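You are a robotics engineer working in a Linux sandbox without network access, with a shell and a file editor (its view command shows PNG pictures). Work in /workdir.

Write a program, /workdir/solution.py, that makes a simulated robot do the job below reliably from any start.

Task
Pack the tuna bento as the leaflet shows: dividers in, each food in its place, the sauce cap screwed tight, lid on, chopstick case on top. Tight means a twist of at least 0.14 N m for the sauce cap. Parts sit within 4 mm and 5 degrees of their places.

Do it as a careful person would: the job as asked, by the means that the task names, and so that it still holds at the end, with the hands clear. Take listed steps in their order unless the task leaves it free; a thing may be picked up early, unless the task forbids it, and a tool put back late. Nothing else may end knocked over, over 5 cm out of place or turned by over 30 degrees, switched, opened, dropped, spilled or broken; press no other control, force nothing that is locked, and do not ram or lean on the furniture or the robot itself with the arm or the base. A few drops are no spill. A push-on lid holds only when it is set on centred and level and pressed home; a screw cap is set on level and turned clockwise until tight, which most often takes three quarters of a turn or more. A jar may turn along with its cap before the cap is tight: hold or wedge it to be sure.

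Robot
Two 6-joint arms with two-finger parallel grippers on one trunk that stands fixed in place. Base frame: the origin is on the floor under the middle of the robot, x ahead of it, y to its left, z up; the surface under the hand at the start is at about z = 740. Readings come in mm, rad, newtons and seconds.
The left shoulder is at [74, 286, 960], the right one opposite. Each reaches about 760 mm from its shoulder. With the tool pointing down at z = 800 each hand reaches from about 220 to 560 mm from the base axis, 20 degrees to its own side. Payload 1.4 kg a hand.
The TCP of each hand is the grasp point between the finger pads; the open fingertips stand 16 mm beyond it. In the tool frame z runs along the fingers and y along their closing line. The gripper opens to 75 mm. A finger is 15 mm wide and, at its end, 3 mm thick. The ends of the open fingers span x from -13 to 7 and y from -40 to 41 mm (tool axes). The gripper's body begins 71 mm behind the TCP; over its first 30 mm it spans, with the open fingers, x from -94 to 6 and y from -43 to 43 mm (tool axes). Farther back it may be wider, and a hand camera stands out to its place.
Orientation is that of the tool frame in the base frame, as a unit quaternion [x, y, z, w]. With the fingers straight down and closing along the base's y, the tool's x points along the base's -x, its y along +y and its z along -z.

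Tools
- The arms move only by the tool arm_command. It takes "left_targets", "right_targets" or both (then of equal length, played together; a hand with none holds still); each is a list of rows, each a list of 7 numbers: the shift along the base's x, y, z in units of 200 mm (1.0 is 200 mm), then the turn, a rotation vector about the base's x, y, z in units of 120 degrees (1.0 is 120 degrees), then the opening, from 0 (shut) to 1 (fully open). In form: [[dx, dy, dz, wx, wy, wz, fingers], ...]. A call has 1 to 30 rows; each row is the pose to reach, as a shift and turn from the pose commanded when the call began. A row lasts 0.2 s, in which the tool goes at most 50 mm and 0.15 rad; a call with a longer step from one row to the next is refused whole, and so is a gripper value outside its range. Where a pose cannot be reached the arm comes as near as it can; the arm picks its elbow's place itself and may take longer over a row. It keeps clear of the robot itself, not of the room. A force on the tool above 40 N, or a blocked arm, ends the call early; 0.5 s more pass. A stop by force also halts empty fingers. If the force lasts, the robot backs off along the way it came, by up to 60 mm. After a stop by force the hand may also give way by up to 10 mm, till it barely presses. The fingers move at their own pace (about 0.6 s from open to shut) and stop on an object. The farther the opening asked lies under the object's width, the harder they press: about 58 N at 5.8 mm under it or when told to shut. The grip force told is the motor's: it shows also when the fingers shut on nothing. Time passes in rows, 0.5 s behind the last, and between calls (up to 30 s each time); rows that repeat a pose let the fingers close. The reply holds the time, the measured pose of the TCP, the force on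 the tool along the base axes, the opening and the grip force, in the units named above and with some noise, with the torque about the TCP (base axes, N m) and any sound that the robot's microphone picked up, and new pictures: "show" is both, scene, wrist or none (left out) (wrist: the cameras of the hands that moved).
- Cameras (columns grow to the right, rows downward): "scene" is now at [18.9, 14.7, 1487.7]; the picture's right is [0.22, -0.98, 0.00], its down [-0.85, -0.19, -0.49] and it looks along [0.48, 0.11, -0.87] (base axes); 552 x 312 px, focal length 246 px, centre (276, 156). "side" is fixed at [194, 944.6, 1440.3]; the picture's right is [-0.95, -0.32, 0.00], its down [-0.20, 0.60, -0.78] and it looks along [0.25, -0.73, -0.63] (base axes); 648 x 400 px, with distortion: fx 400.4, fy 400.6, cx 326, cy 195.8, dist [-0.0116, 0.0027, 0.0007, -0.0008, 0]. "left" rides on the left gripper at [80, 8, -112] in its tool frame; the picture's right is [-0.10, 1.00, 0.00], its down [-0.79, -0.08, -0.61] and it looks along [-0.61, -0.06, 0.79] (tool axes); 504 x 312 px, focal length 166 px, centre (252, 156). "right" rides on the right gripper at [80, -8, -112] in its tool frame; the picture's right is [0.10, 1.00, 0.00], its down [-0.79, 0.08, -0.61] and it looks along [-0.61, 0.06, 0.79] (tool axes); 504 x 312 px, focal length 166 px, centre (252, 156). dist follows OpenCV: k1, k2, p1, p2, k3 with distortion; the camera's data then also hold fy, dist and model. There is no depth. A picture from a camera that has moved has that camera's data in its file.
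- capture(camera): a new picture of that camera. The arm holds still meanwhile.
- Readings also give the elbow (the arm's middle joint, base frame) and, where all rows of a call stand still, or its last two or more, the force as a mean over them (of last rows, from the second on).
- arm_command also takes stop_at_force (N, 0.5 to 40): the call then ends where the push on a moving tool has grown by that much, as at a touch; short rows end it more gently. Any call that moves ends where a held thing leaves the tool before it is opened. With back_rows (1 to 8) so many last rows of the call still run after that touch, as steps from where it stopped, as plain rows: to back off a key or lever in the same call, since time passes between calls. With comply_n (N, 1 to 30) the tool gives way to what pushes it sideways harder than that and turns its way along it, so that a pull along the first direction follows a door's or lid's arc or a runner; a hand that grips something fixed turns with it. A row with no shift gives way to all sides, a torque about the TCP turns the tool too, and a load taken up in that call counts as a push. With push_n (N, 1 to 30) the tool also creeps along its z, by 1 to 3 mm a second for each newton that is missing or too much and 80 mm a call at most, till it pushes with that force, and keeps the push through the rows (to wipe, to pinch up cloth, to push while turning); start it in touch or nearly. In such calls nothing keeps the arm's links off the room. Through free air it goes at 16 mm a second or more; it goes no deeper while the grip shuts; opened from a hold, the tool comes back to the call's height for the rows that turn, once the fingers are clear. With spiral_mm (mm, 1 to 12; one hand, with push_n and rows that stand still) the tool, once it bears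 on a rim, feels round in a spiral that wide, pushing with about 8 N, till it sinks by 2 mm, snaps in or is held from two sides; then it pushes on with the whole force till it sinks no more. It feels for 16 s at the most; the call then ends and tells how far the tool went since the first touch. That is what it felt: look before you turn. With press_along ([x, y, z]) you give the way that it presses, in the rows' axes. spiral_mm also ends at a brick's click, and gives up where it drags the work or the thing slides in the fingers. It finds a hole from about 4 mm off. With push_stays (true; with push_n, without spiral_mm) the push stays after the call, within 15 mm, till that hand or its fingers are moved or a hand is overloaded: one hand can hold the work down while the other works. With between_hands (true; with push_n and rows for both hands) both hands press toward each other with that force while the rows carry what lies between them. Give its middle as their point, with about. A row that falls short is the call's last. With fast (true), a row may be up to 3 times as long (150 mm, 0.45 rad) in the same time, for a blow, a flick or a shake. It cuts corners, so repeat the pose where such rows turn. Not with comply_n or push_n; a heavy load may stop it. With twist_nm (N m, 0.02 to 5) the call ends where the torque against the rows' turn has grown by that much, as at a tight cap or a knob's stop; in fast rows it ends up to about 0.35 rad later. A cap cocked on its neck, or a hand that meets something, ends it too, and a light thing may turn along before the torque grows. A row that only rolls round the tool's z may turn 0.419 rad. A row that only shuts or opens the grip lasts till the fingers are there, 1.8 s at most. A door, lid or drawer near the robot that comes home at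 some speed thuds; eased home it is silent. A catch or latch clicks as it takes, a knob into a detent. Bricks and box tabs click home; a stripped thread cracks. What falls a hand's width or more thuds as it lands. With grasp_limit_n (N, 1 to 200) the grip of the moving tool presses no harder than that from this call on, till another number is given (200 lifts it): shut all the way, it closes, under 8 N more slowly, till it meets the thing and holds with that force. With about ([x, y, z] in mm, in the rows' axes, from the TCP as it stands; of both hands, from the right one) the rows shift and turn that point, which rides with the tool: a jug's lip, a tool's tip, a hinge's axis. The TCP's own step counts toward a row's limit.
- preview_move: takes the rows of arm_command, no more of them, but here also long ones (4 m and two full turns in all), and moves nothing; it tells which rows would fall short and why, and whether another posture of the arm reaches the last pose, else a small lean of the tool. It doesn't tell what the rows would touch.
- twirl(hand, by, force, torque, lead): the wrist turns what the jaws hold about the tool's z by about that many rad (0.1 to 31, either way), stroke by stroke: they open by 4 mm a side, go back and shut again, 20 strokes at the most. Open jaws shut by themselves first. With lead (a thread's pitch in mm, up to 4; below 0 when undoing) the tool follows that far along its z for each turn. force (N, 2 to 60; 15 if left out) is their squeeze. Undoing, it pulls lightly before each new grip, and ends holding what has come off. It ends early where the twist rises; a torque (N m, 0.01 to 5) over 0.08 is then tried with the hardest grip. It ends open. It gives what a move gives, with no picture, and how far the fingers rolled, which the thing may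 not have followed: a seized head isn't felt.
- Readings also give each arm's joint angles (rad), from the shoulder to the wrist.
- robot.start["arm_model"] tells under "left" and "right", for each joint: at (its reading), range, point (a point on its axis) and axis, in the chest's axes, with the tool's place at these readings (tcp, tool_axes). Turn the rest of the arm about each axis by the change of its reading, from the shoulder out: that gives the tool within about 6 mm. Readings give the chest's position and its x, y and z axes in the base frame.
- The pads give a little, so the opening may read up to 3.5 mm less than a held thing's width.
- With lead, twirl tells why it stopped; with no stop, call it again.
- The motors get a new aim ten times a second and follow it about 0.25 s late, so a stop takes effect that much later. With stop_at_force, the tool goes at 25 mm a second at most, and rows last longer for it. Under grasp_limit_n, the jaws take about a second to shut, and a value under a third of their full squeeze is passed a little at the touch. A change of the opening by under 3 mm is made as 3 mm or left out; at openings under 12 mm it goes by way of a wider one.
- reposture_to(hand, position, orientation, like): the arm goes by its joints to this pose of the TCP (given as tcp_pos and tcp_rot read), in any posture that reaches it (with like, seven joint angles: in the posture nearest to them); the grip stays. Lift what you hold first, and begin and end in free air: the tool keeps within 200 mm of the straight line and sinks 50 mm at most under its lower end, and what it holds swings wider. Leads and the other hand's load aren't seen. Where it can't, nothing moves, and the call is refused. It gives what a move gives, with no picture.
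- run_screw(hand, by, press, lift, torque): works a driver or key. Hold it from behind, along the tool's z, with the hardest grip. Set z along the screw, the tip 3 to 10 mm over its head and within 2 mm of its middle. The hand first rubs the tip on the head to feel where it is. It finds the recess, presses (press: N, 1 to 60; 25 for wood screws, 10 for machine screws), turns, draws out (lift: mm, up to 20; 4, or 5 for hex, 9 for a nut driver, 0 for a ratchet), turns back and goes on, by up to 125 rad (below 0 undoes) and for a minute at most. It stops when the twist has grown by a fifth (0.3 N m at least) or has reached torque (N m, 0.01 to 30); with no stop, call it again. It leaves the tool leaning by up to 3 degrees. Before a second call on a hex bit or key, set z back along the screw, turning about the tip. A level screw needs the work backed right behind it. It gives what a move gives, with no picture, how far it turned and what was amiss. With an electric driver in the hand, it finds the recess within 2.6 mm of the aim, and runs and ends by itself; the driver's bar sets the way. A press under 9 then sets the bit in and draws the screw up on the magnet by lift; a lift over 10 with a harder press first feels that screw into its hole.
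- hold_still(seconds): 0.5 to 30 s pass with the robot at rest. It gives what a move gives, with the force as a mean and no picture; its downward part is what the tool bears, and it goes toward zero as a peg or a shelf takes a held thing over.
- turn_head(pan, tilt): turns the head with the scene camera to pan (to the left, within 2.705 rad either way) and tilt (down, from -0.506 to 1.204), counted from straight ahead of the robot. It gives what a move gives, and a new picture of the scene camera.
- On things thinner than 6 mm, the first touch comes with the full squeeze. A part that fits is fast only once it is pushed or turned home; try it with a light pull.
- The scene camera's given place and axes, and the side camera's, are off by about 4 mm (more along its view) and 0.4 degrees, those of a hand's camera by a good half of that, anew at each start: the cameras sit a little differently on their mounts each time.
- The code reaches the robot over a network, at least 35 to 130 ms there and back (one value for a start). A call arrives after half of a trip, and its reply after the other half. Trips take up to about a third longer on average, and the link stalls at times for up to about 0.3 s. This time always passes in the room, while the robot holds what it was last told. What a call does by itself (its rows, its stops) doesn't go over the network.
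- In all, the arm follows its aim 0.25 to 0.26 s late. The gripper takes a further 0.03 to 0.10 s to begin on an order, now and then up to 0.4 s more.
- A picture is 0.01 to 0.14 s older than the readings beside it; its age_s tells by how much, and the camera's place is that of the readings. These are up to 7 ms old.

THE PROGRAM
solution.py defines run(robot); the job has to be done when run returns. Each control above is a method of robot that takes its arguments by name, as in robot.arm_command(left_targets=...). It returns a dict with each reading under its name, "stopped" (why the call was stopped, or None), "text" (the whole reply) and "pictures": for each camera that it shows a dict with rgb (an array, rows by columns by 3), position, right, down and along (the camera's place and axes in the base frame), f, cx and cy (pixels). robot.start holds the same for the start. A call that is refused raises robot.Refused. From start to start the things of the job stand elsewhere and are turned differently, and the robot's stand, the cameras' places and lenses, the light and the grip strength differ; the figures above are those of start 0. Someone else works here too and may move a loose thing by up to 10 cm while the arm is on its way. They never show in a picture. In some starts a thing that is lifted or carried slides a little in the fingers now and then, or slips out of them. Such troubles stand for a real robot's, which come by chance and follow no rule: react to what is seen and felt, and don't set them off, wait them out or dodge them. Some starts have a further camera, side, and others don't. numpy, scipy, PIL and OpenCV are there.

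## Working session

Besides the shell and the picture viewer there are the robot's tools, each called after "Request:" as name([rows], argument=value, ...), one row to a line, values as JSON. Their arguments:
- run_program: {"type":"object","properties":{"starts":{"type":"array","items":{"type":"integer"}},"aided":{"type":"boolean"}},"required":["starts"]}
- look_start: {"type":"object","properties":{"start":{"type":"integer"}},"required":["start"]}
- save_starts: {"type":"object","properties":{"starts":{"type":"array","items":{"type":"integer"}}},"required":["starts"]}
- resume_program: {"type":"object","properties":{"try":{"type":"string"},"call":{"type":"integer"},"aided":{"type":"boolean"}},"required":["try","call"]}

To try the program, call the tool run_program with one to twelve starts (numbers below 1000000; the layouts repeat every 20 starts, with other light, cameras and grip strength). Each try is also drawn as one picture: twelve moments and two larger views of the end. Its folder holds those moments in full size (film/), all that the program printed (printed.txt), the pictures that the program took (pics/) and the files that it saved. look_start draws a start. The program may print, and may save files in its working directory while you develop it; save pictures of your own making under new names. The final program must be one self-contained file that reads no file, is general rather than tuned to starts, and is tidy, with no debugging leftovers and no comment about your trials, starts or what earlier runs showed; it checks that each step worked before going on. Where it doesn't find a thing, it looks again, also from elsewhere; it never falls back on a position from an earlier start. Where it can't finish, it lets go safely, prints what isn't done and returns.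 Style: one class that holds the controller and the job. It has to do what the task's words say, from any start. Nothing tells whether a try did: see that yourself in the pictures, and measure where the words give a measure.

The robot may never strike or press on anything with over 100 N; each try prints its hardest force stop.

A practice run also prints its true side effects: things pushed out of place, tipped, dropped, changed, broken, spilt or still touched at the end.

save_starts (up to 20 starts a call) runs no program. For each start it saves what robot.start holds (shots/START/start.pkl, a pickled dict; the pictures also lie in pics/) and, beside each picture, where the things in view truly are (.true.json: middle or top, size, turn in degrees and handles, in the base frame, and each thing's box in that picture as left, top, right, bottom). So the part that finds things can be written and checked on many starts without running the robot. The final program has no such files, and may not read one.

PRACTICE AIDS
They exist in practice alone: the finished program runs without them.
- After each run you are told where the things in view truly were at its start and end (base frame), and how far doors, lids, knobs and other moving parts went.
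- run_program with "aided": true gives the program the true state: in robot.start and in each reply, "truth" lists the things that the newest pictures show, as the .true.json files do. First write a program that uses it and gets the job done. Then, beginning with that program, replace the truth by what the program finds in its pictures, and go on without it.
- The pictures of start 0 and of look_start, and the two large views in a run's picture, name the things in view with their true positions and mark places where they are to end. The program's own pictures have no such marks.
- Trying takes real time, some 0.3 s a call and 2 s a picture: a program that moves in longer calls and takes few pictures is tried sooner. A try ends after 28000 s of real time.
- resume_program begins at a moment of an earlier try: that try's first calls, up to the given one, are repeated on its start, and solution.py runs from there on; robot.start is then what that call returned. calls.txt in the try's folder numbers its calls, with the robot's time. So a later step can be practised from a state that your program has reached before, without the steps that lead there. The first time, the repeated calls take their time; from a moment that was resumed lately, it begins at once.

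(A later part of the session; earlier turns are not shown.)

```bash
cd /workdir && ls && wc -l src/* && cat src/40_job.py
```

```text
__pycache__
build.sh
ctl.py
dev.py
exp
geo.py
harness.py
kin.py
lg.sh
lib.py
mk.sh
mock.py
mont.py
pics
runs
sb.sh
shots
solution.py
src
src_ctx10
src_ctx11
src_ctx12
src_ctx4
src_ctx5
src_ctx6
src_ctx7
src_ctx8
src_ctx9
start0
summ.py
tmp
up.py
    75 src/00_head.py
   101 src/05_arm.py
   159 src/10_shapes.py
   272 src/15_vision.py
    55 src/16_room.py
    67 src/17_match.py
    89 src/18_grips.py
   169 src/20_class.py
   169 src/25_track.py
   245 src/27_find.py
   138 src/30_plan.py
   375 src/35_hands.py
   523 src/40_job.py
     4 src/90_run.py
  2441 total
    # ------------------------------------------------------------ putting things in their places

    def sits(self, thing):
        return thing.seated and not thing.doubtful

    def misfit(self, thing):
        """How far a thing in the box is from its place: sideways, in height, and by tilt or turn in degrees."""
        off = inv(thing.place) @ thing.pose
        turned = abs(wrap(yaw_of(off), thing.shape.period)) if thing.shape.period else 0
        return np.array([norm(off[:2, 3]), abs(off[2, 3]), max(tilt_of(off), turned) / DEG])

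    def overhead(self, thing):
        """The tool's pose that has the camera straight over the thing, and shows it and most of the box."""
        heading, pitch, height = grid(np.arange(24) * np.pi / 12, [0.15, 0.35], [222, 250])
        tools = (shift(*self.where(thing)[:2, 3], BOARD_Z + height + 20 * (thing is self.case))
                 @ turn(2, heading) @ turn(1, pitch) @ FLIP @ shift(*-CAMERA_MOUNT['left'][:3, 3]))
        rim = carry(self.where(self.box), corner_points(self.box.shape, 20))
        shows = in_sight('left', tools, rim[rim[:, 2] > BOARD_Z + 30]).mean(1)
        if thing is self.case:
            shows += 2 * in_sight('left', tools, carry(self.where(thing), corner_points(thing.shape, 60))).all(1)
        way = abs(self.rough_joints('left', tools) - self.arms['left'].q) @ [1, 1, 1, 1, 1, 0.3]
        costs = self.awkwardness('left', tools) + 0.4 * way - 3 * shows
        return tools[np.argmin(costs + (15 - self.clearance(tools, self.bulk('left', 75))).clip(0))]

    def inspect(self, things):
        """Looks straight down on each of these things in the box, and judges whether it is in its place.

        One that was found there before is judged a little more mildly.
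        """
        for thing in things:
            self.reach('left', self.overhead(thing), 75)
            view = self.look('left', [self.box])
            flat = self.where(self.box) @ shift(*thing.pose[:2, 3], thing.place[2, 3]) @ turn(2, yaw_of(thing.pose))
            seen, contrast = centre_on(view, thing.shape, inv(self.camera(view)) @ flat)
            if contrast > 0.115 and thing.kind not in ('pot', 'case'):
                self.assume(thing, self.camera(view) @ seen, self.spread(thing, flat, 0.4, 0.3, 0.005, 0.012), 'box')
            else:
                self.loosen(thing, 2, 2.5 if thing is self.case else 0.3, 0.01, 1.5 / thing.shape.half.max())
                thing.doubtful = thing.tumbled = not self.confirm(view, thing)
            limits = [6, 3, 6] if thing.kind == 'pot' else [3.3, 5.5, 3.9] if thing.seated else [2.8, 5.5, 3.2]
            thing.seated = (self.misfit(thing) < limits).all()

    def leeway(self, thing, goal, reach, heights):
        """The goal, shifted along the box by up to this much to where the thing has most room on its way down."""
        steps = np.linspace(-reach, reach, 17)
        poses = self.where(self.box) @ shift(steps, 0, np.array(heights)[:, None]) @ goal
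        room = distances(carry(poses, corner_points(thing.shape)), self.solids([thing], floor=False)).min((0, 2))
        return shift(steps[np.argmax(np.minimum(room, 9) - 0.1 * abs(steps))]) @ goal

    def come_over(self, thing, goal, up, tolerance=FINE):
        """Brings the load to this height over its goal in the box, and aims it there."""
        self.reach('left', self.over('left', goal, 'box', max(up + 10, 62)))
        view = self.look_at_load('left', [self.box])
        self.look_round(view, (self.where(self.box) @ goal)[:3, 3], [thing])
        self.approach('left', self.over('left', goal, 'box', up))
        self.aim('left', lambda: self.over('left', goal, 'box', up), [self.box, thing], tolerance)

    def lay_in(self, thing, goal):
        """Sets a food, a cup or the pot on the floor of the box.  One that touches down early has slid in the fingers."""
        self.come_over(thing, self.leeway(thing, goal, 8, [8, 25, 42]), 40, FINE * [1, 1, 2, 1.5, 1.5, 1])
        self.approach('left', self.over('left', self.leeway(thing, goal, 8, [8, 25]), 'box', 9), 35)
        goal = self.leeway(thing, goal, 0.8, [8])
        self.look('left', others=[self.box])
        height = lambda: (self.where(thing) - self.where(self.box) @ goal)[2, 3]
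        if height() < 14:
            self.approach('left', self.over('left', goal, 'box', 2.5), 20)
        if height() > 12:
            thing.pose = inv(self.tool('left')) @ shift(z=-9) @ self.where(thing)
            self.withdraw('left')
            self.stand(thing)
            raise RuntimeError(f'the {thing.kind} does not get down to its place')
        up = height() if height() > 6 else 2.5
        self.aim('left', lambda: self.over('left', goal, 'box', up), [self.box], FINE * [0.9, 0.9, 1.5, 1.3, 1.3, 1])
        self.release('left', goal, 'box', 2)
        self.inspect([thing] + [other for other in self.packed if other.shape.small and self.sits(other)
                                and norm((other.place - thing.place)[:2, 3]) < 45])

    def offsets(self, thing, goal):
        """How far each corner of the load is from where it would be at the goal, along the goal's axes."""
        self.look_at_load('left', [self.box])
        corners = corner_points(thing.shape)
        return carry(inv(self.where(self.box) @ goal) @ self.where(thing), corners) - corners

    def work_in(self, divider, goal, up):
        """Lowers the divider to this height over its goal, or pushes it home if that is below 0.
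        Where it catches on a rib, both its ends are wiggled under a light push."""
        self.approach('left', self.over('left', goal, 'box', up), 25)
        for width in (4, 7, 10, None):
            top = self.offsets(divider, goal)[:, 2].max()
            if top < max(up + 5, 3.5):
                return
            if width is None:
                raise RuntimeError(f'the {divider.kind} does not go in')
            along, one, other = width * np.sin(np.outer([2, 1, 1.5], np.linspace(0, 4 * np.pi, 37)))
            poses = goal @ shift(along / 3, (one + other) / 2) @ turn(2, (one - other) / (2 * divider.shape.half[0]))
            self.follow('left', self.joints_for('left', self.over('left', poses, 'box', top - 9)))
            self.loosen(self.box, 1.5, 0, 0, 0.015)
            self.approach('left', self.over('left', goal, 'box', up), 25)

    def slot_in(self, divider, goal):
        if self.obscure(divider, 'left'):
            self.reach('left', shift(z=30) @ self.arms['left'].lifted)
            self.look_at_load('left')
        self.come_over(divider, goal, 52)
        self.approach('left', self.over('left', goal, 'box', 38), 25)
        self.aim('left', lambda: self.over('left', goal, 'box', 38), [self.box], FINE * [0.8, 0.6, 1, 1, 0.6, 0.4])
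        for up in (20, 6, -16):
            self.work_in(divider, goal, up)
        self.approach('left', self.over('left', goal, 'box', 0), 25)
        if abs(self.offsets(divider, goal)[:, 1]).max() > 4.5:
            raise RuntimeError(f'the {divider.kind} stands beside its slot')
        self.release('left', goal, 'box', 1)
        self.assume(divider, self.where(self.box) @ goal, np.diag(FINE**2) / 4, 'box')
        divider.seated = True
        if all(each.seated for each in self.dividers):
            self.box.kind, self.box.shape = 'divided box', SHAPES['divided box']

    def press_on(self, lid, goal):
        """The lid hides the rim and fits closely: one corner is hooked in first and draws the box into line."""
        corner, hinge = np.array([118.6, 83.1, -5]), unit(np.array([-118.6, 83.1, 0]))

        def hooked(tilt, along, up):
            pose = goal @ shift(*corner + [along, along, 0]) @ twist(np.r_[0, 0, 0, tilt * hinge]) @ shift(*-corner)
            return self.over('left', pose, 'box', up)

        self.reach('left', self.over('left', goal @ shift(-80 * np.sign(lid.pose[0, 0])), 'box', 62))
        self.look_at_load('left', [self.box])
        self.come_over(lid, goal, 55, FINE * 2)
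        self.approach('left', hooked(0.07, -3, 14))
        self.settle('left', hooked(0.07, -3, 14), FINE * [0.8, 0.8, 1, 0.5, 0.4, 0.4])
        for step in ((0.07, -3, -1), (0.07, 4, -1), (0, 4, -2), (0, 0, -6)):
            self.approach('left', hooked(*step), 15)
        self.play('left', [self.arms['left'].command] * 25, push_n=28, press_along=[0, 0, -1])
        self.regain_command('left')
        if (inv(self.where(self.box) @ goal) @ self.where(lid))[2, 3] > 2.5:
            raise RuntimeError('the lid does not go home')
        self.release('left', goal, 'box', 1)
        for thing in self.things:
            if thing.holder == 'box':
                thing.pose, thing.holder = None, None
        self.box.kind, self.box.shape, self.packed = 'closed box', SHAPES['closed box'], []
        self.loosen(self.box, 3, 0, 0, 0.02)
        self.look('left', [self.box])

    def lay_on(self, case, goal):
        """One long edge of the case goes in between the rails first, and leans on one of them while the rest follows."""
        def rolled(angle, aside, up):
            pose = goal @ shift(0, side * (11 + aside), -9) @ turn(0, -side * angle) @ shift(0, -side * 11, 9)
            return self.over('left', pose, 'box', up)

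        side = np.sign((inv(self.where(self.box) @ goal) @ [60, 300, 960, 1])[1])
        self.come_over(case, goal, 26, FINE * 2)
        self.approach('left', rolled(0.25, -3.5, 17), 30)
        self.aim('left', lambda: rolled(0.25, -3.5, 17), [self.box], FINE * [1, 1.2, 1.2, 1.5, 0.7, 0.7], 2)
        for step in ((0.25, -3.5, 6.5), (0.25, 3, 6.5), (0, 3, 5), (0, 0, 1)):
            self.approach('left', rolled(*step), 15)
        self.release('left', goal, 'box', 1.5)
        self.inspect([case])

    # ------------------------------------------------------------ the sauce cap

    def stroke(self, goal):
        """The cap's poses, clockwise, through the longest turn that the wrist can make at this goal."""
        goals = shift(*goal[:3, 3]) @ turn(2, np.arange(0, 2 * np.pi, 0.1))
        tools = self.over('left', goals, 'box', 0)
        costs = self.awkwardness('left', tools)
        easy = costs < max(1.2, costs.min() + 0.6)
        if easy.sum() < 8:
            raise RuntimeError('the wrist cannot turn the cap there')
        return goals[easy][np.argsort(-inverse('left', tools[easy])[:, 5])]

    def screw_on(self, cap, goal):
        """Turns the cap down on its thread, pressing so that the pot doesn't turn along too soon."""
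        arm, turned = self.arms['left'], 0
        self.come_over(cap, self.stroke(goal)[0], 20)
        arc = self.stroke(shift(z=19.3) @ self.pot.pose)
        self.aim('left', lambda: self.over('left', arc[0], 'box', 5), [self.box, cap])
        while True:
            press = -30 if turned else -15
            self.approach('left', self.over('left', arc[0], 'box', press), 40)
            self.follow('left', self.joints_for('left', self.over('left', arc, 'box', press)))
            self.approach('left', self.over('left', arc[-1], 'box', -3))
            turned += 0.1 * len(arc)
            if turned > 8.5:
                break
            self.look_at_load('left', [self.box])
            x, y, z = (inv(self.where(self.box)) @ self.where(cap))[:3, 3]
            if z > arc[0, 2, 3] - 0.6 and turned < 4.5:
                self.loosen(self.pot, 2)
                raise RuntimeError('the cap does not sit down on the neck')
            arc = self.stroke(shift(x, y, arc[0, 2, 3]))
            hold, arm.hold = arm.hold, 0
            self.fingers('left', 49)
            self.follow('left', self.joints_for('left', self.over('left', arc[::-1], 'box', 14)))
            self.approach('left', self.over('left', arc[0], 'box', -2))
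            self.settle('left', self.over('left', arc[0], 'box', -2), FINE * [1, 1, 1.5, 1, 1, 5])
            arm.hold = hold
            self.fingers('left', 0)
        self.release('left', shift(z=-4) @ arc[-1], 'box', 2)

    def reshape_pot(self, kind):
        """The pot counts as one thing with its cap while that is on it."""
        pot = self.pot
        rise = shift(z=SHAPES[kind].half[2] - pot.shape.half[2])
        pot.kind, pot.shape, pot.pose, pot.place = kind, SHAPES[kind], pot.pose @ rise, pot.place @ rise

    def close_pot(self):
        """Fetches the cap and turns it onto the pot's thread."""
        cap, pot = self.cap, self.pot
        cap.place = shift(z=19.3) @ pot.pose
        if self.fetch(cap) is not None:
            self.screw_on(cap, cap.place)
            self.look('left', [self.box, cap])
            pose, cap.pose, cap.holder = self.where(cap), None, None
            self.reshape_pot('closed pot')
            pose = shift(*pose[:2, 3], self.where(pot)[2, 3])
            self.assume(pot, pose, self.spread(pot, pose, 1, 1, 0.02, 0), 'box')

    def cap_came_off(self):
        cap, pot = self.cap, self.pot
        self.assume(cap, self.where(pot) @ shift(z=12), self.cov[np.ix_(pot.rows, pot.rows)], 'left')
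        self.reshape_pot('pot')
        self.assume(pot, self.where(self.box) @ pot.place, np.diag(FINE**2), 'box')
        pot.doubtful = True
        raise RuntimeError('the cap had not caught the thread')

    def seal_pot(self):
        """One step towards having the pot in its place with the cap tight; True once it is so."""
        if self.pot.kind == 'closed pot' and not self.tight:
            self.tight = self.tighten()
        elif self.fill() and not self.tight:
            self.close_pot()
        return self.tight and all(map(self.sits, self.packed))

    def tighten(self):
        """Lifts the pot by its cap; the right hand holds it while the left one twists.  True once the cap is tight."""
        pot = self.pot
        if self.fetch(pot) is None:
            return False
        self.reach('left', forward('left', SHOWING))
        self.look_at_load('left')
        axis = shift(z=-12) @ twist(np.r_[0, 0, 0, untwist(inv(pot.pose))[3:]])
        body = self.where(pot) @ axis
        turned = lambda angle: body @ turn(2, angle) @ inv(axis) @ inv(pot.pose)
        grip = lambda back, lower=0: (self.where(pot) @ axis @ turn(2, -0.9) @ turn(1, -np.pi / 2)
                                      @ shift(2.5 + lower, 0, -9 - back))
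        self.approach('left', turned(-0.8))
        self.travel('right', self.joints_for('right', grip(130)), 62)
        try:
            for back, lower in ((60, 0), (30, 0), (0, 0), (0, 3), (0, 6)):
                self.approach('right', grip(back, lower))
                self.aim('right', lambda: grip(back, lower), [pot], FINE * (1.3 + back / 30), 2)
                if not back and self.hold_pot():
                    return self.twist_tight(turned)
            raise RuntimeError('the right hand does not find the pot under the cap')
        finally:
            self.fingers('right', 62)
            self.slide('right', self.tool('right') @ shift(z=-130), 90)

    def hold_pot(self):
        """Closes the right hand on the pot.  It opens again if it meets the cap, which is wider."""
        width = self.fingers('right', 0, grasp_limit_n=30)
        if width < 5:
            self.cap_came_off()
        if not 30 < width < 35.9:
            self.fingers('right', 62)
        return 30 < width < 35.9

    def twist_tight(self, turned):
        """Twists stroke by stroke, till the torque has stopped the wrist twice at about the same angle."""
        stops = 0
        for _ in range(14):
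            start = untwist(inv(turned(0)) @ self.tool('left'))[5]
            path = self.joints_for('left', turned(np.arange(start + 0.02, 0.1, 0.02)[:28]))
            stopped = not self.follow('left', path, twist_nm=TIGHT)
            now = untwist(inv(turned(0)) @ self.tool('left'))[5]
            stops = stops + 1 if stopped and (not stops or now - start < 0.2) else int(stopped)
            if stops == 2:
                return True
            if now > -0.3:
                self.fingers('right', 50)
                self.approach('left', turned(-0.8))
                if not self.hold_pot():
                    break
        return False

    # ------------------------------------------------------------ getting things within reach

    def stand(self, thing):
        """Moves a small thing to the board near the left hand: upright if that can be done, else half way there or
        as it lies.  Returns whether a hand could take it."""
        upward = lambda: resting_frame(thing.shape, self.where(thing))[:3, 2]
        aims = [(np.eye(3)[2], False, 0)] + [(np.eye(3)[0], False, 0)] * bool(upward()[2] < -0.5)
        best, bound = None, 22
        for up, rough, extra in aims + [(upward(), True, 1 if upward()[2] > 0.5 else 6)]:
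            goals = self.stands(thing, up)
            for hand in SIDE if bound > 4 or not rough else ():
                way = self.plan(hand, thing, goals, rough, bound - extra)
                if way is not None:
                    best, bound = (way, up), way.cost + extra
        if best is not None:
            way, up = best
            self.pick(thing, way)
            ways = [self.plan(way.hand, thing, self.stands(thing, each)) for each in (up, upward())]
            self.set_down(way.hand, (ways[0] or ways[1] or way).goal)
        return best is not None

    def stage(self, thing):
        """Brings a small thing within easy reach, or else a neighbour that is in the hand's way."""
        apart = lambda other: norm((self.where(other) - self.where(thing))[:3, 3])
        loose = [other for other in self.known([thing]) if other.shape.small and not other.seated and apart(other) < 80]
        if not any(self.stand(each) for each in [thing] + sorted(loose, key=apart)):
            thing.doubtful = thing.holder not in SIDE
            raise RuntimeError(f'no hand can take the {thing.kind}')

    def unload(self, hand):
        """Puts down what the hand holds at a free spot, or else where it was taken."""
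        thing = self.held(hand)
        if thing is None or thing.shape.small and self.stand(thing):
            return
        way = None
        if not (thing.shape.small or thing is self.box):
            poses, costs = self.sidings(thing, [])
            way = self.plan(hand, thing, either_way(poses, costs))
        self.set_down(hand, thing.origin if way is None else way.goal)

    def shove(self, thing, poses, costs):
        """Carries a large thing to one of these poses."""
        goals = either_way(poses, costs)
        way = self.plan('left', thing, goals, True)
        if way is None:
            thing.doubtful = thing.holder not in SIDE
            raise RuntimeError(f'the {thing.kind} cannot be moved')
        self.pick(thing, way)
        self.set_down('left', (self.plan('left', thing, goals) or way).goal)

    def place_box(self):
        """One step towards having the box where the left hand reaches all of it; True once it is there."""
        self.unload('left')
        self.clear_doubts([self.box, self.lid, self.case])
        poses = self.flat_poses(self.box, np.arange(-150, 360, 15))
        poses = np.r_[[self.where(self.box)], poses[norm(poses[:, :2, 3] - [60, 300], axis=1) < 490]]
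        points, movable = self.footprint(self.box, poses), [self.lid, self.case]
        room = distances(points, self.solids([self.box] + movable, floor=False)).min(1)
        in_way = np.array([distances(points, [(self.where(thing), thing.shape.half, 0)]).min(1) < 10 for thing in movable])
        costs = self.box_costs(poses) + (self.beyond_board(points).max(1) + 5).clip(0) / 12
        costs[0], in_way[:, 0] = costs[0] - 1.2, False
        costs[1:] += (np.where(room > 22, (35 - room).clip(0) / 15, np.inf) + [1.0, 0.6] @ in_way)[1:]
        options = []
        for k in np.argsort(costs)[:25]:
            if all(costs[k] < option[0] for option in options):
                extra, taken = self.clearing(poses[k], [thing for thing, hit in zip(movable, in_way[:, k]) if hit])
                options.append((costs[k] + 0.4 * extra, k, taken))
        _, best, taken = min(options, key=lambda option: option[0])
        if len(taken) > 1:
            thing, _ = taken.pop(1)
            self.shove(thing, *self.sidings(thing, taken))
        elif best:
            good = (costs < costs[best] + 0.5) & ~in_way.any(0) & (np.arange(len(poses)) > 0)
            self.shove(self.box, poses[good], 3 * (costs[good] - costs[best]))
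        self.box_cost = self.box_costs(poses[best][None])[0]
        return not best

    def drag_box(self):
        """Slides the box with its contents back into easier reach, if there is a free way."""
        box, start = self.box, self.where(self.box)
        x, y, yaw = grid(np.arange(-120, 121, 15), np.arange(-120, 121, 15), np.arange(-4, 5) * 0.2)
        on_way = lambda share, k: shift(share * x[k], share * y[k]) @ start @ turn(2, share * yaw[k])
        poses, solids = on_way(1, slice(None)), self.solids([box], floor=False)
        costs = self.box_costs(poses) + (self.beyond_board(self.footprint(box, poses)).max(1) + 5).clip(0) / 12
        costs += 0.004 * np.hypot(x, y) + 0.5 * abs(yaw)
        now = self.box_costs(start[None])[0]
        some = np.flatnonzero(costs < now - 0.5)
        needed = min(distances(self.footprint(box, start), solids).min() - 1, 12)
        for share in (1, 0.75, 0.5, 0.25):
            some = some[distances(self.footprint(box, on_way(share, some)), solids).min(1) > needed]
        way = self.plan('left', box, lambda grip: (poses[some], 3 * costs[some]), True) if len(some) else None
        if way is not None:
            self.take(box, way)
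            self.slide('left', self.over('left', way.goal, None, 1), 30)
            self.leave('left', way.goal)
        self.box_cost = self.box_costs(self.where(box)[None])[0]

    def face_fan(self):
        """Turns the box's frame so that its front is the wall with the gold fan."""
        x, z = grid(np.r_[-12:13:4, -60:-39:4, 40:61:4], np.arange(-2, 11, 3))
        towards = np.sign((inv(self.box.pose) @ [60, 300, 0, 1])[1])
        points = carry(self.box.pose, np.c_[x, np.full(len(x), 88.5 * towards), z])
        tools, shows = self.outlooks('left', points, (810, 930), 30000)
        eyes = (tools @ CAMERA_MOUNT['left'])[:, :3, 3]
        rays = eyes - points.mean(0)
        worth = shows.all(1) * towards * (rays @ self.box.pose[:3, 1]) / norm(rays, axis=1)**2
        for k in np.argsort(-worth)[:min(60, (worth > 0).sum())]:
            clear = self.clearance(tools[k], self.bulk('left', 75)) > 20
            if clear and not hidden(eyes[k], points, self.blocks(without=[self.box])).any():
                self.reach('left', tools[k], 75)
                view = self.look('left', [self.box])
                pixels = project(view, carry(inv(self.camera(view)), points))
                if look_up(view, pixels)[1].mean() > 0.9:
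                    gold = cv2.remap(view.colour, *pixels.T[:, None].astype(np.float32), cv2.INTER_LINEAR)[0, :, 1]
                    fan = np.median(gold[abs(x) < 20]) - np.median(gold[abs(x) > 20]) > 25
                    self.front = turn(2, np.pi * (fan == (towards > 0)))
                    return True
        return False

    # ------------------------------------------------------------ the job

    def clear_doubts(self, needed):
        for thing in needed:
            self.locate(thing)
        for thing in self.known():
            if thing.doubtful:
                with suppress(RuntimeError):
                    self.locate(thing, far=False)

    def fetch(self, thing):
        """Takes the thing with the left hand, fit for its place; or else brings it nearer and returns None."""
        for hand in SIDE:
            if self.held(hand) is not thing:
                self.unload(hand)
        self.clear_doubts([self.box, thing])
        strayed = self.box.shape.lined and self.box_costs(self.where(self.box)[None])[0] > self.box_cost + 1.5
        if strayed and (thing.shape.small or thing.holder != 'left'):
            self.unload('left')
            return self.drag_box()
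        bound = (2.5 if thing is self.lid else 5) + 3 * max(thing.tries - thing.shape.small, 0)
        way = self.plan('left', thing, self.seats(thing), not thing.shape.small, bound)
        thing.tries += way is None
        if way is not None and not thing.ambiguous:
            self.pick(thing, way)
            thing.tries = 0
            return inv(self.where(self.box)) @ (self.plan('left', thing, self.seats(thing)) or way).goal
        if thing.shape.small:
            self.stage(thing)
        elif thing.holder == 'left' or thing not in self.dividers:
            self.shove(thing, *self.sidings(thing, []))
        return None

    def fill(self):
        """One step for the first of the things packed so far that isn't in its place; True once they all are."""
        self.clear_doubts([self.box] + self.packed)
        thing = next((thing for thing in self.packed if not self.sits(thing)), None)
        loose = thing and thing.holder == 'box' and not thing.ambiguous and (thing.shape.small or thing is self.case)
        if loose and (self.misfit(thing) < [7, 4, 10]).all():
            self.unload('left')
            self.inspect([thing])
        goal = self.fetch(thing) if thing and not self.sits(thing) else None
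        if goal is not None:
            fit = {'long divider': self.slot_in, 'short divider': self.slot_in, 'lid': self.press_on, 'case': self.lay_on}
            fit.get(thing.kind, self.lay_in)(thing, goal)
        return all(map(self.sits, self.packed))

    def attempt(self, name, step, *arguments):
        """Repeats a step until it reports success, backing off after each setback."""
        for _ in range(20):
            try:
                if step(*arguments):
                    return
            except RuntimeError as setback:
                print(f'{name}: {setback}')
                self.back_off()
        raise RuntimeError(f'{name} did not succeed')

    def back_off(self):
        """Lifts the hands off the work.  A large thing may have swung in the fingers, so it is lifted further."""
        for hand in SIDE:
            thing = self.held(hand)
            large = thing is not None and not thing.shape.small
            if self.tool(hand)[2, 3] < BOARD_Z + 85 + 30 * large:
                with suppress(RuntimeError):
                    self.withdraw(hand, HOVER + 35 * large)
                if large:
                    self.cov[np.ix_(thing.rows, thing.rows)] += 16 * self.arms[hand].sliding

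    def pack(self, kind):
        """Puts all things of a kind in their places, the nearest first."""
        for x, y, yaw in PLACES[kind]:
            free = [thing for thing in self.things if thing.kind == kind and thing.place is None]
            thing = max(free, key=lambda thing: -1e3 if thing.pose is None else self.where(thing)[1, 3] - self.where(thing)[0, 3])
            z = LID_Z if thing is self.lid else self.box_level() - BOARD_Z - 27.5 + thing.shape.half[2]
            thing.place = self.front @ shift(x, y, z) @ turn(2, yaw * DEG)
            self.packed.append(thing)
            self.attempt(f'placing the {kind}', self.fill)

    def check_over(self):
        self.inspect([thing for thing in self.packed if thing.shape.small and self.sits(thing)])
        return self.fill()

    def steps(self):
        """The leaflet's steps, each with what it achieves."""
        def packing(*kinds):
            return lambda: [self.pack(kind) for kind in kinds]

        return [('finding the things', self.survey),
                ('setting the box ready', lambda: self.attempt('moving the box', self.place_box)),
                ('fitting the dividers', packing('long divider', 'short divider')),
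                ('finding the front of the box', lambda: self.attempt('looking for the fan', self.face_fan)),
                ('filling the back row', packing('tuna', 'omelette', 'rice ball')),
                ('filling the front row', packing('ginger cup', 'bean cup', 'roll', 'pot')),
                ('screwing the cap tight', lambda: self.attempt('sealing the pot', self.seal_pot)),
                ('checking the filling', lambda: self.attempt('checking the filling', self.check_over)),
                ('pressing the lid on', packing('lid')),
                ('laying the chopstick case on top', packing('case'))]

    def clear_hands(self):
        """Puts down whatever is held and takes both hands away from the work."""
        for hand in SIDE:
            with suppress(RuntimeError, self.robot.Refused):
                self.unload(hand)
            with suppress(RuntimeError, self.robot.Refused):
                self.back_off()
                self.travel(hand, PARKED[hand], 75)

    def work(self):
        steps = self.steps()
        try:
            while steps:
                steps[0][1]()
                steps.pop(0)
            print('The bento is packed.')
        except Exception as trouble:
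            print(f'Giving up: {trouble}. Not done: ' + '; '.join(name for name, _ in steps) + '.')
        self.clear_hands()
```

```bash
cd /workdir && cat src/20_class.py src/25_track.py
```

```text
# ---------------------------------------------------------------- the controller and the job

KINDS = (['box', 'lid', 'case', 'long divider'] + ['short divider'] * 2 + ['tuna'] * 3 + ['omelette'] * 2
         + ['rice ball'] * 2 + ['ginger cup', 'bean cup'] + ['roll'] * 2 + ['pot', 'cap'])
PARKED = {'left': np.array([1.25, -0.15, 1.5, 1.4, 0, 0]), 'right': np.array([-0.15, -0.4, 1.3, 1.4, 0, 0])}
JOINT_LEVER = np.array([400, 450, 450, 250, 180, 120])
# How far a joint may jump as it breaks loose, backward and forward.
JOINT_JOLT = np.array([[2, 9, 5, 4, 2.5, 2.5], [2, 5, 5, 4, 2.5, 2.5]]) / 1e3
JOINT_CHOICES = np.c_[tuple(grid(*[[0, 1]] * 6))][1:]


class BentoPacker:
    def __init__(self, robot):
        self.robot = robot
        self.rng = np.random.default_rng(0)
        self.arms = {hand: SimpleNamespace(q=None, goal=None, command=None, slack=np.zeros(6), errors=ERROR_MEAN.copy(),
                                           width=75.0, squeeze=0, opening=75.0, margin=45, hold=0, sliding=None, lifted=None,
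                                           gaps=[], rows=np.arange(36) + 36 * k)
                     for k, hand in enumerate(SIDE)}
        self.things = [SimpleNamespace(number=k, kind=kind, shape=SHAPES[kind], pose=None, holder=None, origin=None,
                                       place=None, seated=False, doubtful=False, tumbled=False, ambiguous=False,
                                       heading=np.zeros(3), shunned=[], tries=0, rows=np.arange(6) + 72 + 6 * k)
                       for k, kind in enumerate(KINDS)]
        self.box, self.lid, self.case, *self.dividers = self.things[:6]
        self.pot, self.cap = self.things[-2:]
        self.cov = np.diag(np.r_[ERROR_SPREAD, ERROR_SPREAD, np.zeros(6 * len(KINDS))]**2)
        self.gains, self.fixtures, self.floors, self.board, self.leaflet = {}, [], [], None, None
        self.front, self.examined, self.packed, self.tight, self.box_cost = np.eye(4), None, [], False, np.inf
        self.take_readings(robot.start)

    # ------------------------------------------------------------ moving the arms

    def take_readings(self, reply):
        for hand, arm in self.arms.items():
            angles, side = reply[hand + '_joint angles'], SIDE[hand]
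            tool = forward(hand, [-side * angles[0], angles[1], angles[3], angles[4],
                                  side * (angles[5] - np.pi / 2), side * angles[6]])
            tool[:3, 3] = reply[hand + '_tcp_pos']
            self.joints_moved(arm, inverse(hand, tool))
            arm.width, arm.squeeze = reply[hand + '_width'], reply[hand + '_grip_force']
        return reply

    def joints_moved(self, arm, q):
        """Follows the joints' play; the wandering part of the errors is forgotten with the way covered."""
        if arm.q is not None:
            moved = np.sign(q - arm.q) * np.maximum(abs(q - arm.q) - 0.0015, 0)
            arm.slack = np.clip(arm.slack + moved / 0.003, -1, 1)
            kept, rows = np.exp(-norm(moved) / 0.6 - 0.2 * np.minimum(abs(moved) / 0.01, 1)), arm.rows[WANDER]
            arm.errors[WANDER] *= kept
            self.cov[rows] *= kept[:, None]
            self.cov[:, rows] *= kept
            self.cov[rows, rows] += (1 - kept**2) * ERROR_SPREAD[WANDER]**2
        arm.q = q
        if arm.command is None:
            arm.goal = q

    def tool(self, hand):
        arm = self.arms[hand]
        return true_tool(hand, arm.q, arm.slack, arm.errors)

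    def joints_for(self, hand, tools):
        """The readings at which the tool truly has these poses, coming from where the arm is."""
        arm, q = self.arms[hand], inverse(hand, tools)
        for _ in range(3):
            slack = np.clip(arm.slack + (q - arm.q) / 0.006, -1, 1)
            q = inverse(hand, forward(hand, q) @ inv(true_tool(hand, q, slack, arm.errors)) @ tools)
        return q

    def regain_command(self, hand):
        """Rows count from the commanded pose, which is unknown at the start and after a stop: set it anew."""
        arm = self.arms[hand]
        q = np.clip(arm.q, JOINT_LOW, JOINT_HIGH)
        tool = forward(hand, q - JOINT_SINK)
        arm.command, arm.goal = q, q
        try:
            self.take_readings(self.robot.reposture_to(hand=hand, position=tool[:3, 3].tolist(),
                                                       orientation=Rotation.from_matrix(tool[:3, :3]).as_quat().tolist()))
        except self.robot.Refused:
            arm.command = arm.q + JOINT_SINK

    def play(self, hand, commands, opening=None, **options):
        """Runs the arm through these joint commands; returns the last reply, or None if it was stopped."""
        arm = self.arms[hand]
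        if arm.command is None:
            self.regain_command(hand)
        arm.opening = arm.opening if opening is None else float(np.clip(opening, 0, 75))
        dense = [arm.command]
        for q in commands:
            step = untwist(inv(forward(hand, dense[-1])) @ forward(hand, q))
            count = int(max(norm(step[:3]) / 44, norm(step[3:]) / 0.135, abs(q - dense[-1]).max() / 0.15)) + 1
            dense += list(np.linspace(dense[-1], q, count + 1)[1:])
        for first in range(1, len(dense), 30):
            start, tools = (forward(hand, q - JOINT_SINK) for q in (arm.command, dense[first:first + 30]))
            rows = np.c_[(tools - start)[:, :3, 3] / 200, untwist(tools @ inv(start))[:, 3:] / (120 * DEG),
                         np.full(len(tools), arm.opening / 75)]
            reply = self.take_readings(self.robot.arm_command(**{hand + '_targets': rows.tolist()}, **options))
            arm.command = dense[first + len(tools) - 1]
            if reply['stopped'] or 'push_n' in options or any('out of reach' in key for key in reply):
                for each in self.arms.values():
                    each.command, each.goal = None, each.q
                reply = None
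                break
        self.check_hold(hand)
        return reply

    def check_hold(self, hand):
        arm, thing = self.arms[hand], self.held(hand)
        if thing is not None and arm.width < arm.hold:
            pose = self.where(thing)
            self.assume(thing, shift(z=BOARD_Z + thing.shape.half[2] - pose[2, 3]) @ pose, np.eye(6))
            thing.doubtful = thing.tumbled = True
            raise RuntimeError(f'the {thing.kind} slipped out of the fingers')

    def follow(self, hand, path, opening=None, rest=2, **options):
        """Follows a path of readings, each joint led by as much as friction holds it back."""
        arm = self.arms[hand]
        if arm.command is None:
            self.regain_command(hand)
        path = np.vstack([arm.goal, path])
        lag = friction_lag(hand, path)
        lead, commands = np.clip((arm.command - arm.goal) / lag[0], -1, 1), []
        for k in range(1, len(path)):
            lead = np.clip(lead + (path[k] - path[k - 1]) / 0.004, -1, 1)
            commands.append(path[k] + lead * lag[k])
        arm.goal = path[-1]
        return self.play(hand, commands + commands[-1:] * rest, opening, **options)

    def sweep(self, hand, way, pace):
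        """A path by the joints through these angles, which slows down towards each of them."""
        path = [self.arms[hand].goal]
        for goal in way:
            start = path[-1]
            step = untwist(inv(forward(hand, start)) @ forward(hand, goal))
            count = max(norm(step[:3]) / 34, norm(step[3:]) / 0.11, abs(goal - start).max() / 0.11) / pace
            if count > 0.05:
                share = np.r_[np.linspace(0, 1 - 0.4 / max(count, 1), int(count) + 2)[1:], 1]
                path += list(start + share[:, None] * (goal - start))
        return path[1:] + path[-1:]

    def miss(self, hand, target):
        return untwist(inv(self.tool(hand)) @ target)

    def settle(self, hand, target, tolerance, tries=6):
        """Works the tool up to this pose against the joints' friction, moving as few joints as will do."""
        arm, tolerance = self.arms[hand], np.array(tolerance)
        for _ in range(tries):
            miss = self.miss(hand, target) / tolerance
            if arm.command is None or abs(miss).max() < 1:
                break
            slopes = (untwist(inv(forward(hand, arm.q)) @ forward(hand, arm.q + 1e-5 * np.eye(6))) / tolerance).T * 1e5
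            some = slopes * JOINT_CHOICES[:, None]
            ways = np.linalg.solve(np.swapaxes(some, 1, 2) @ some + 400 * np.eye(6), (miss @ some)[..., None])[..., 0]
            jolt = (JOINT_CHOICES * (norm(slopes, axis=0) * JOINT_JOLT[(ways > 0) * 1, np.arange(6)])**2).sum(1)
            way = ways[np.argmin(((ways @ slopes.T - miss)**2).sum(1) + 0.4 * jolt)]
            sign = np.sign(way)
            lag = friction_lag(hand, arm.q)
            lead = np.clip(sign * (arm.command - arm.q) + np.maximum(0.002, 0.6 * abs(way)),
                           lag + arm.errors[12:18] * (1 - sign * arm.slack) + abs(way), 1.4 * lag + 0.012 + abs(way))
            self.play(hand, [np.where(sign, arm.q + sign * lead, arm.command)] * 3)
        self.relax(hand)

    def relax(self, hand):
        """Takes the strain off joints that stick far behind their command, lest they jump later."""
        arm = self.arms[hand]
        lag = friction_lag(hand, arm.q)
        if arm.command is not None and (abs(arm.command - arm.q) > 1.15 * lag).any():
            self.play(hand, [np.clip(arm.command, arm.q - 0.7 * lag, arm.q + 0.7 * lag)])
        arm.goal = arm.q

    # ------------------------------------------------------------ seeing

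    def view_of(self, camera, picture):
        view = make_view(picture)
        if camera in self.arms:
            arm = self.arms[camera]
            tool = view.pose @ inv(CAMERA_MOUNT[camera])
            arm.gaps.append((forward(camera, arm.q) - tool)[:3, 3])
            self.joints_moved(arm, inverse(camera, shift(*np.median(arm.gaps[-41:], 0)) @ tool))
            view.hand, view.q, view.slack = camera, arm.q, arm.slack
            mask_hand(view, arm.width)
        spots = np.c_[tuple(grid(np.linspace(-0.9, 0.9, 30), np.linspace(-0.95, 0.95, 70), [1]))] * BOARD_HALF
        board = shift(470, 80, BOARD_Z - 5) if self.board is None else self.board
        pixels, seen = look_up(view, project(view, carry(inv(self.camera(view)) @ board, spots)))
        balance = board_balance(pixels[seen])
        if balance is not None:
            self.gains.setdefault(camera, []).append(balance)
        develop(view, picture['rgb'], np.median(self.gains.get(camera, [np.ones(3)])[-9:], 0))
        return view

    def picture(self, hand):
        """A view from the hand's camera, taken again if the arm had not yet come to rest."""
        for _ in range(3):
            before = self.arms[hand].q
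            view = self.view_of(hand, self.robot.capture(camera=hand)['pictures'][hand])
            if abs(view.q - before).max() < 0.01:
                break
        return view

    def camera(self, view):
        if view.hand is None:
            return view.pose
        errors = self.arms[view.hand].errors
        return true_tool(view.hand, view.q, view.slack, errors) @ true_mount(view.hand, errors)

    def frame(self, holder):
        """A thing's pose is kept in the frame of what holds it: a hand, the box, or None for the room."""
        return np.eye(4) if holder is None else self.where(self.box) if holder == 'box' else self.tool(holder)

    def where(self, thing):
        return self.frame(thing.holder) @ thing.pose

    def known(self, without=()):
        return [thing for thing in self.things if thing.pose is not None and thing not in without
                and (thing.holder != 'box' or self.box.pose is not None)]

    def blocks(self, frame=np.eye(4), without=()):
        """The boxes that stand for all known things but these, in this frame."""
        known = self.known(without)
        into = [shift(*-thing.shape.boxes[:, 0].T) @ inv(self.where(thing)) @ frame for thing in known]
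        return (np.concatenate(into + [np.zeros((0, 4, 4))]),
                np.concatenate([thing.shape.boxes[:, 1] for thing in known] + [np.zeros((0, 3))]))

    def spread(self, thing, pose, sideways, up, tilt, yaw):
        """Covariance in a thing's own frame, from spreads along and about the room's axes."""
        yaw = yaw if thing.shape.period or tilt_of(pose) > 1 else 0
        axes = np.kron(np.eye(2), pose[:3, :3])
        return axes.T @ np.diag(np.square([sideways, sideways, up, tilt, tilt, yaw])) @ axes

    def assume(self, thing, pose, cov, holder=None):
        """Starts a thing's estimate afresh from its pose in the room."""
        thing.pose, thing.holder = inv(self.frame(holder)) @ pose, holder
        self.cov[thing.rows], self.cov[:, thing.rows] = 0, 0
        self.cov[np.ix_(thing.rows, thing.rows)] = cov

    def loosen(self, thing, sideways, up=0.0, tilt=0.0, yaw=0.0):
        self.cov[np.ix_(thing.rows, thing.rows)] += self.spread(thing, self.where(thing), sideways, up, tilt, yaw)

    def expect(self, view, thing, change=np.zeros(84)):
        """The thing's pose in the camera's frame, and its slopes by the arms' errors, the box's pose and its own."""
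        changes = change + np.vstack([np.zeros(84), 1e-5 * np.eye(84)])
        errors = {hand: arm.errors + changes[:, arm.rows] for hand, arm in self.arms.items()}
        camera = true_tool(view.hand, view.q, view.slack, errors[view.hand]) @ true_mount(view.hand, errors[view.hand])
        frame = np.eye(4)
        if thing.holder == 'box':
            frame = self.where(self.box) @ twist(changes[:, self.box.rows])
        elif thing.holder:
            arm = self.arms[thing.holder]
            frame = true_tool(thing.holder, arm.q, arm.slack, errors[thing.holder])
        poses = inv(camera) @ frame @ thing.pose @ twist(changes[:, 78:])
        return poses[0], untwist(inv(poses[0]) @ poses[1:]).T / 1e-5

    def fuse(self, view, thing, seen, info):
        """Kalman update with a pose seen by a hand's camera.  Returns how unlikely it was, or None if it is refused."""
        rows = np.r_[:78, thing.rows]
        ray, (depth, tilt) = inv(seen)[:3, 3], (0.5, 0.15) if thing.holder == view.hand else (0.05, 0.04)
        shaded = thing.holder == 'box' and thing.shape.small and thing not in (self.pot, self.cap)
        noise = np.diag(np.square([1.5 if shaded else 0.15] * 3
                                  + [tilt if thing.shape.small else 0.2 / thing.shape.half.max()] * 3))
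        noise[:3, :3] += np.outer(ray, ray) * depth**2 * thing.shape.small
        change = np.zeros(len(self.cov))
        for _ in range(3):
            expected, slopes = self.expect(view, thing, change[rows])
            news = untwist(inv(expected) @ seen) + slopes @ change[rows]
            shared = self.cov[:, rows] @ slopes.T
            narrowing = np.eye(6) + info @ (1.01 * slopes @ shared[rows] + noise)
            trust = np.linalg.solve(narrowing, info)
            change = shared @ trust @ news
        if news @ trust @ news > 35:
            return None
        self.cov = self.cov - shared @ trust @ shared.T
        self.cov = (self.cov + self.cov.T) / 2
        for arm in self.arms.values():
            arm.errors = arm.errors + change[arm.rows]
        for other in self.things:
            if other.pose is not None:
                other.pose = other.pose @ twist(change[other.rows])
        return news @ trust @ news + np.linalg.slogdet(narrowing)[1]

    def observe(self, view, thing):
        """Looks for the thing where it is expected and takes in what the view shows.

        Returns how well the view bears the estimate out, or 0 if the thing isn't there.
        """
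        rows, shape = np.r_[:78, thing.rows], thing.shape
        pose, slopes = self.expect(view, thing)
        cov = slopes @ self.cov[np.ix_(rows, rows)] @ slopes.T
        blocks = self.blocks(self.camera(view), [thing])
        if thing.holder == view.hand and self.arms[view.hand].width > 18:
            view = SimpleNamespace(**{**vars(view), 'free': np.ones_like(view.free)})
        blur = np.sqrt(np.trace(cov[:3, :3]) + np.trace(cov[3:, 3:]) * shape.half.max()**2)
        start, _, share = search(view, shape, pose, cov, blocks, self.rng, int(np.clip(2 * np.log(blur), 0, 7)))
        if blur > 8:
            cov = cov * (8 / blur)**2 + np.diag(np.square([1.5] * 3 + [0.015] * 3))
        starts = [(start, (3, 2, 2) if shape.small or blur < 4 else (8, 5, 3, 2, 2))]
        starts += [(pose, (5, 3, 2, 2))] * (shape.small or shape.lined)
        starts += [(start, (16, 10, 6, 3, 2, 2))] * bool(shape.lined and blur > 12)
        seen, info, found = max((fit_edges(view, shape, each, 4 * cov, blocks, reaches) for each, reaches in starts),
                                key=lambda fit: fit[2])
        self.stats = share, found, start, seen
        if shape.lined:
            needed = 0.25 if self.lid.holder == view.hand else 0.42
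        else:
            needed = 0.55 if share < 0.2 else 0.4 if shape.small else 0.3
        if found < needed:
            return 0
        surprise = self.fuse(view, thing, seen, info)
        return 0 if surprise is None else found * np.exp(-surprise / 70)

    def snapshot(self):
        return self.cov.copy(), [thing.pose for thing in self.things], [arm.errors.copy() for arm in self.arms.values()]

    def restore(self, cov, poses, errors):
        self.cov = cov.copy()
        for thing, pose in zip(self.things, poses):
            thing.pose = pose
        for arm, values in zip(self.arms.values(), errors):
            arm.errors = values.copy()

    def choose(self, views, thing, ways):
        """Keeps that one of the ways (pose, covariance) for the thing which the views bear out best, if any."""
        trials = [(0, self.snapshot())]
        for pose, cov in ways:
            self.assume(thing, pose, cov, thing.holder)
            likelihood = 1 - 0.1 * tilt_of(pose) * (thing.tumbled and tilt_of(pose) > 1)
            trials.append((likelihood * sum(self.observe(view, thing) for view in views), self.snapshot()))
            self.restore(*trials[0][1])
        merit, state = max(trials, key=lambda trial: trial[0])
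        self.restore(*state)
        self.merits = [trial[0] for trial in trials]
        return merit > 0.3 * len(views)

    def shown(self, view, thing):
        """The share of the thing's outline that ought to show in the view."""
        camera = self.camera(view)
        points = carry(inv(camera) @ self.where(thing), corner_points(thing.shape) * [1, 1, 0] + [0, 0, thing.shape.half[2]])
        free = look_up(view, project(view, points))[1] & (points[:, 2] > 30)
        return np.mean(free & ~hidden(np.zeros(3), points, self.blocks(camera, [thing])))
```

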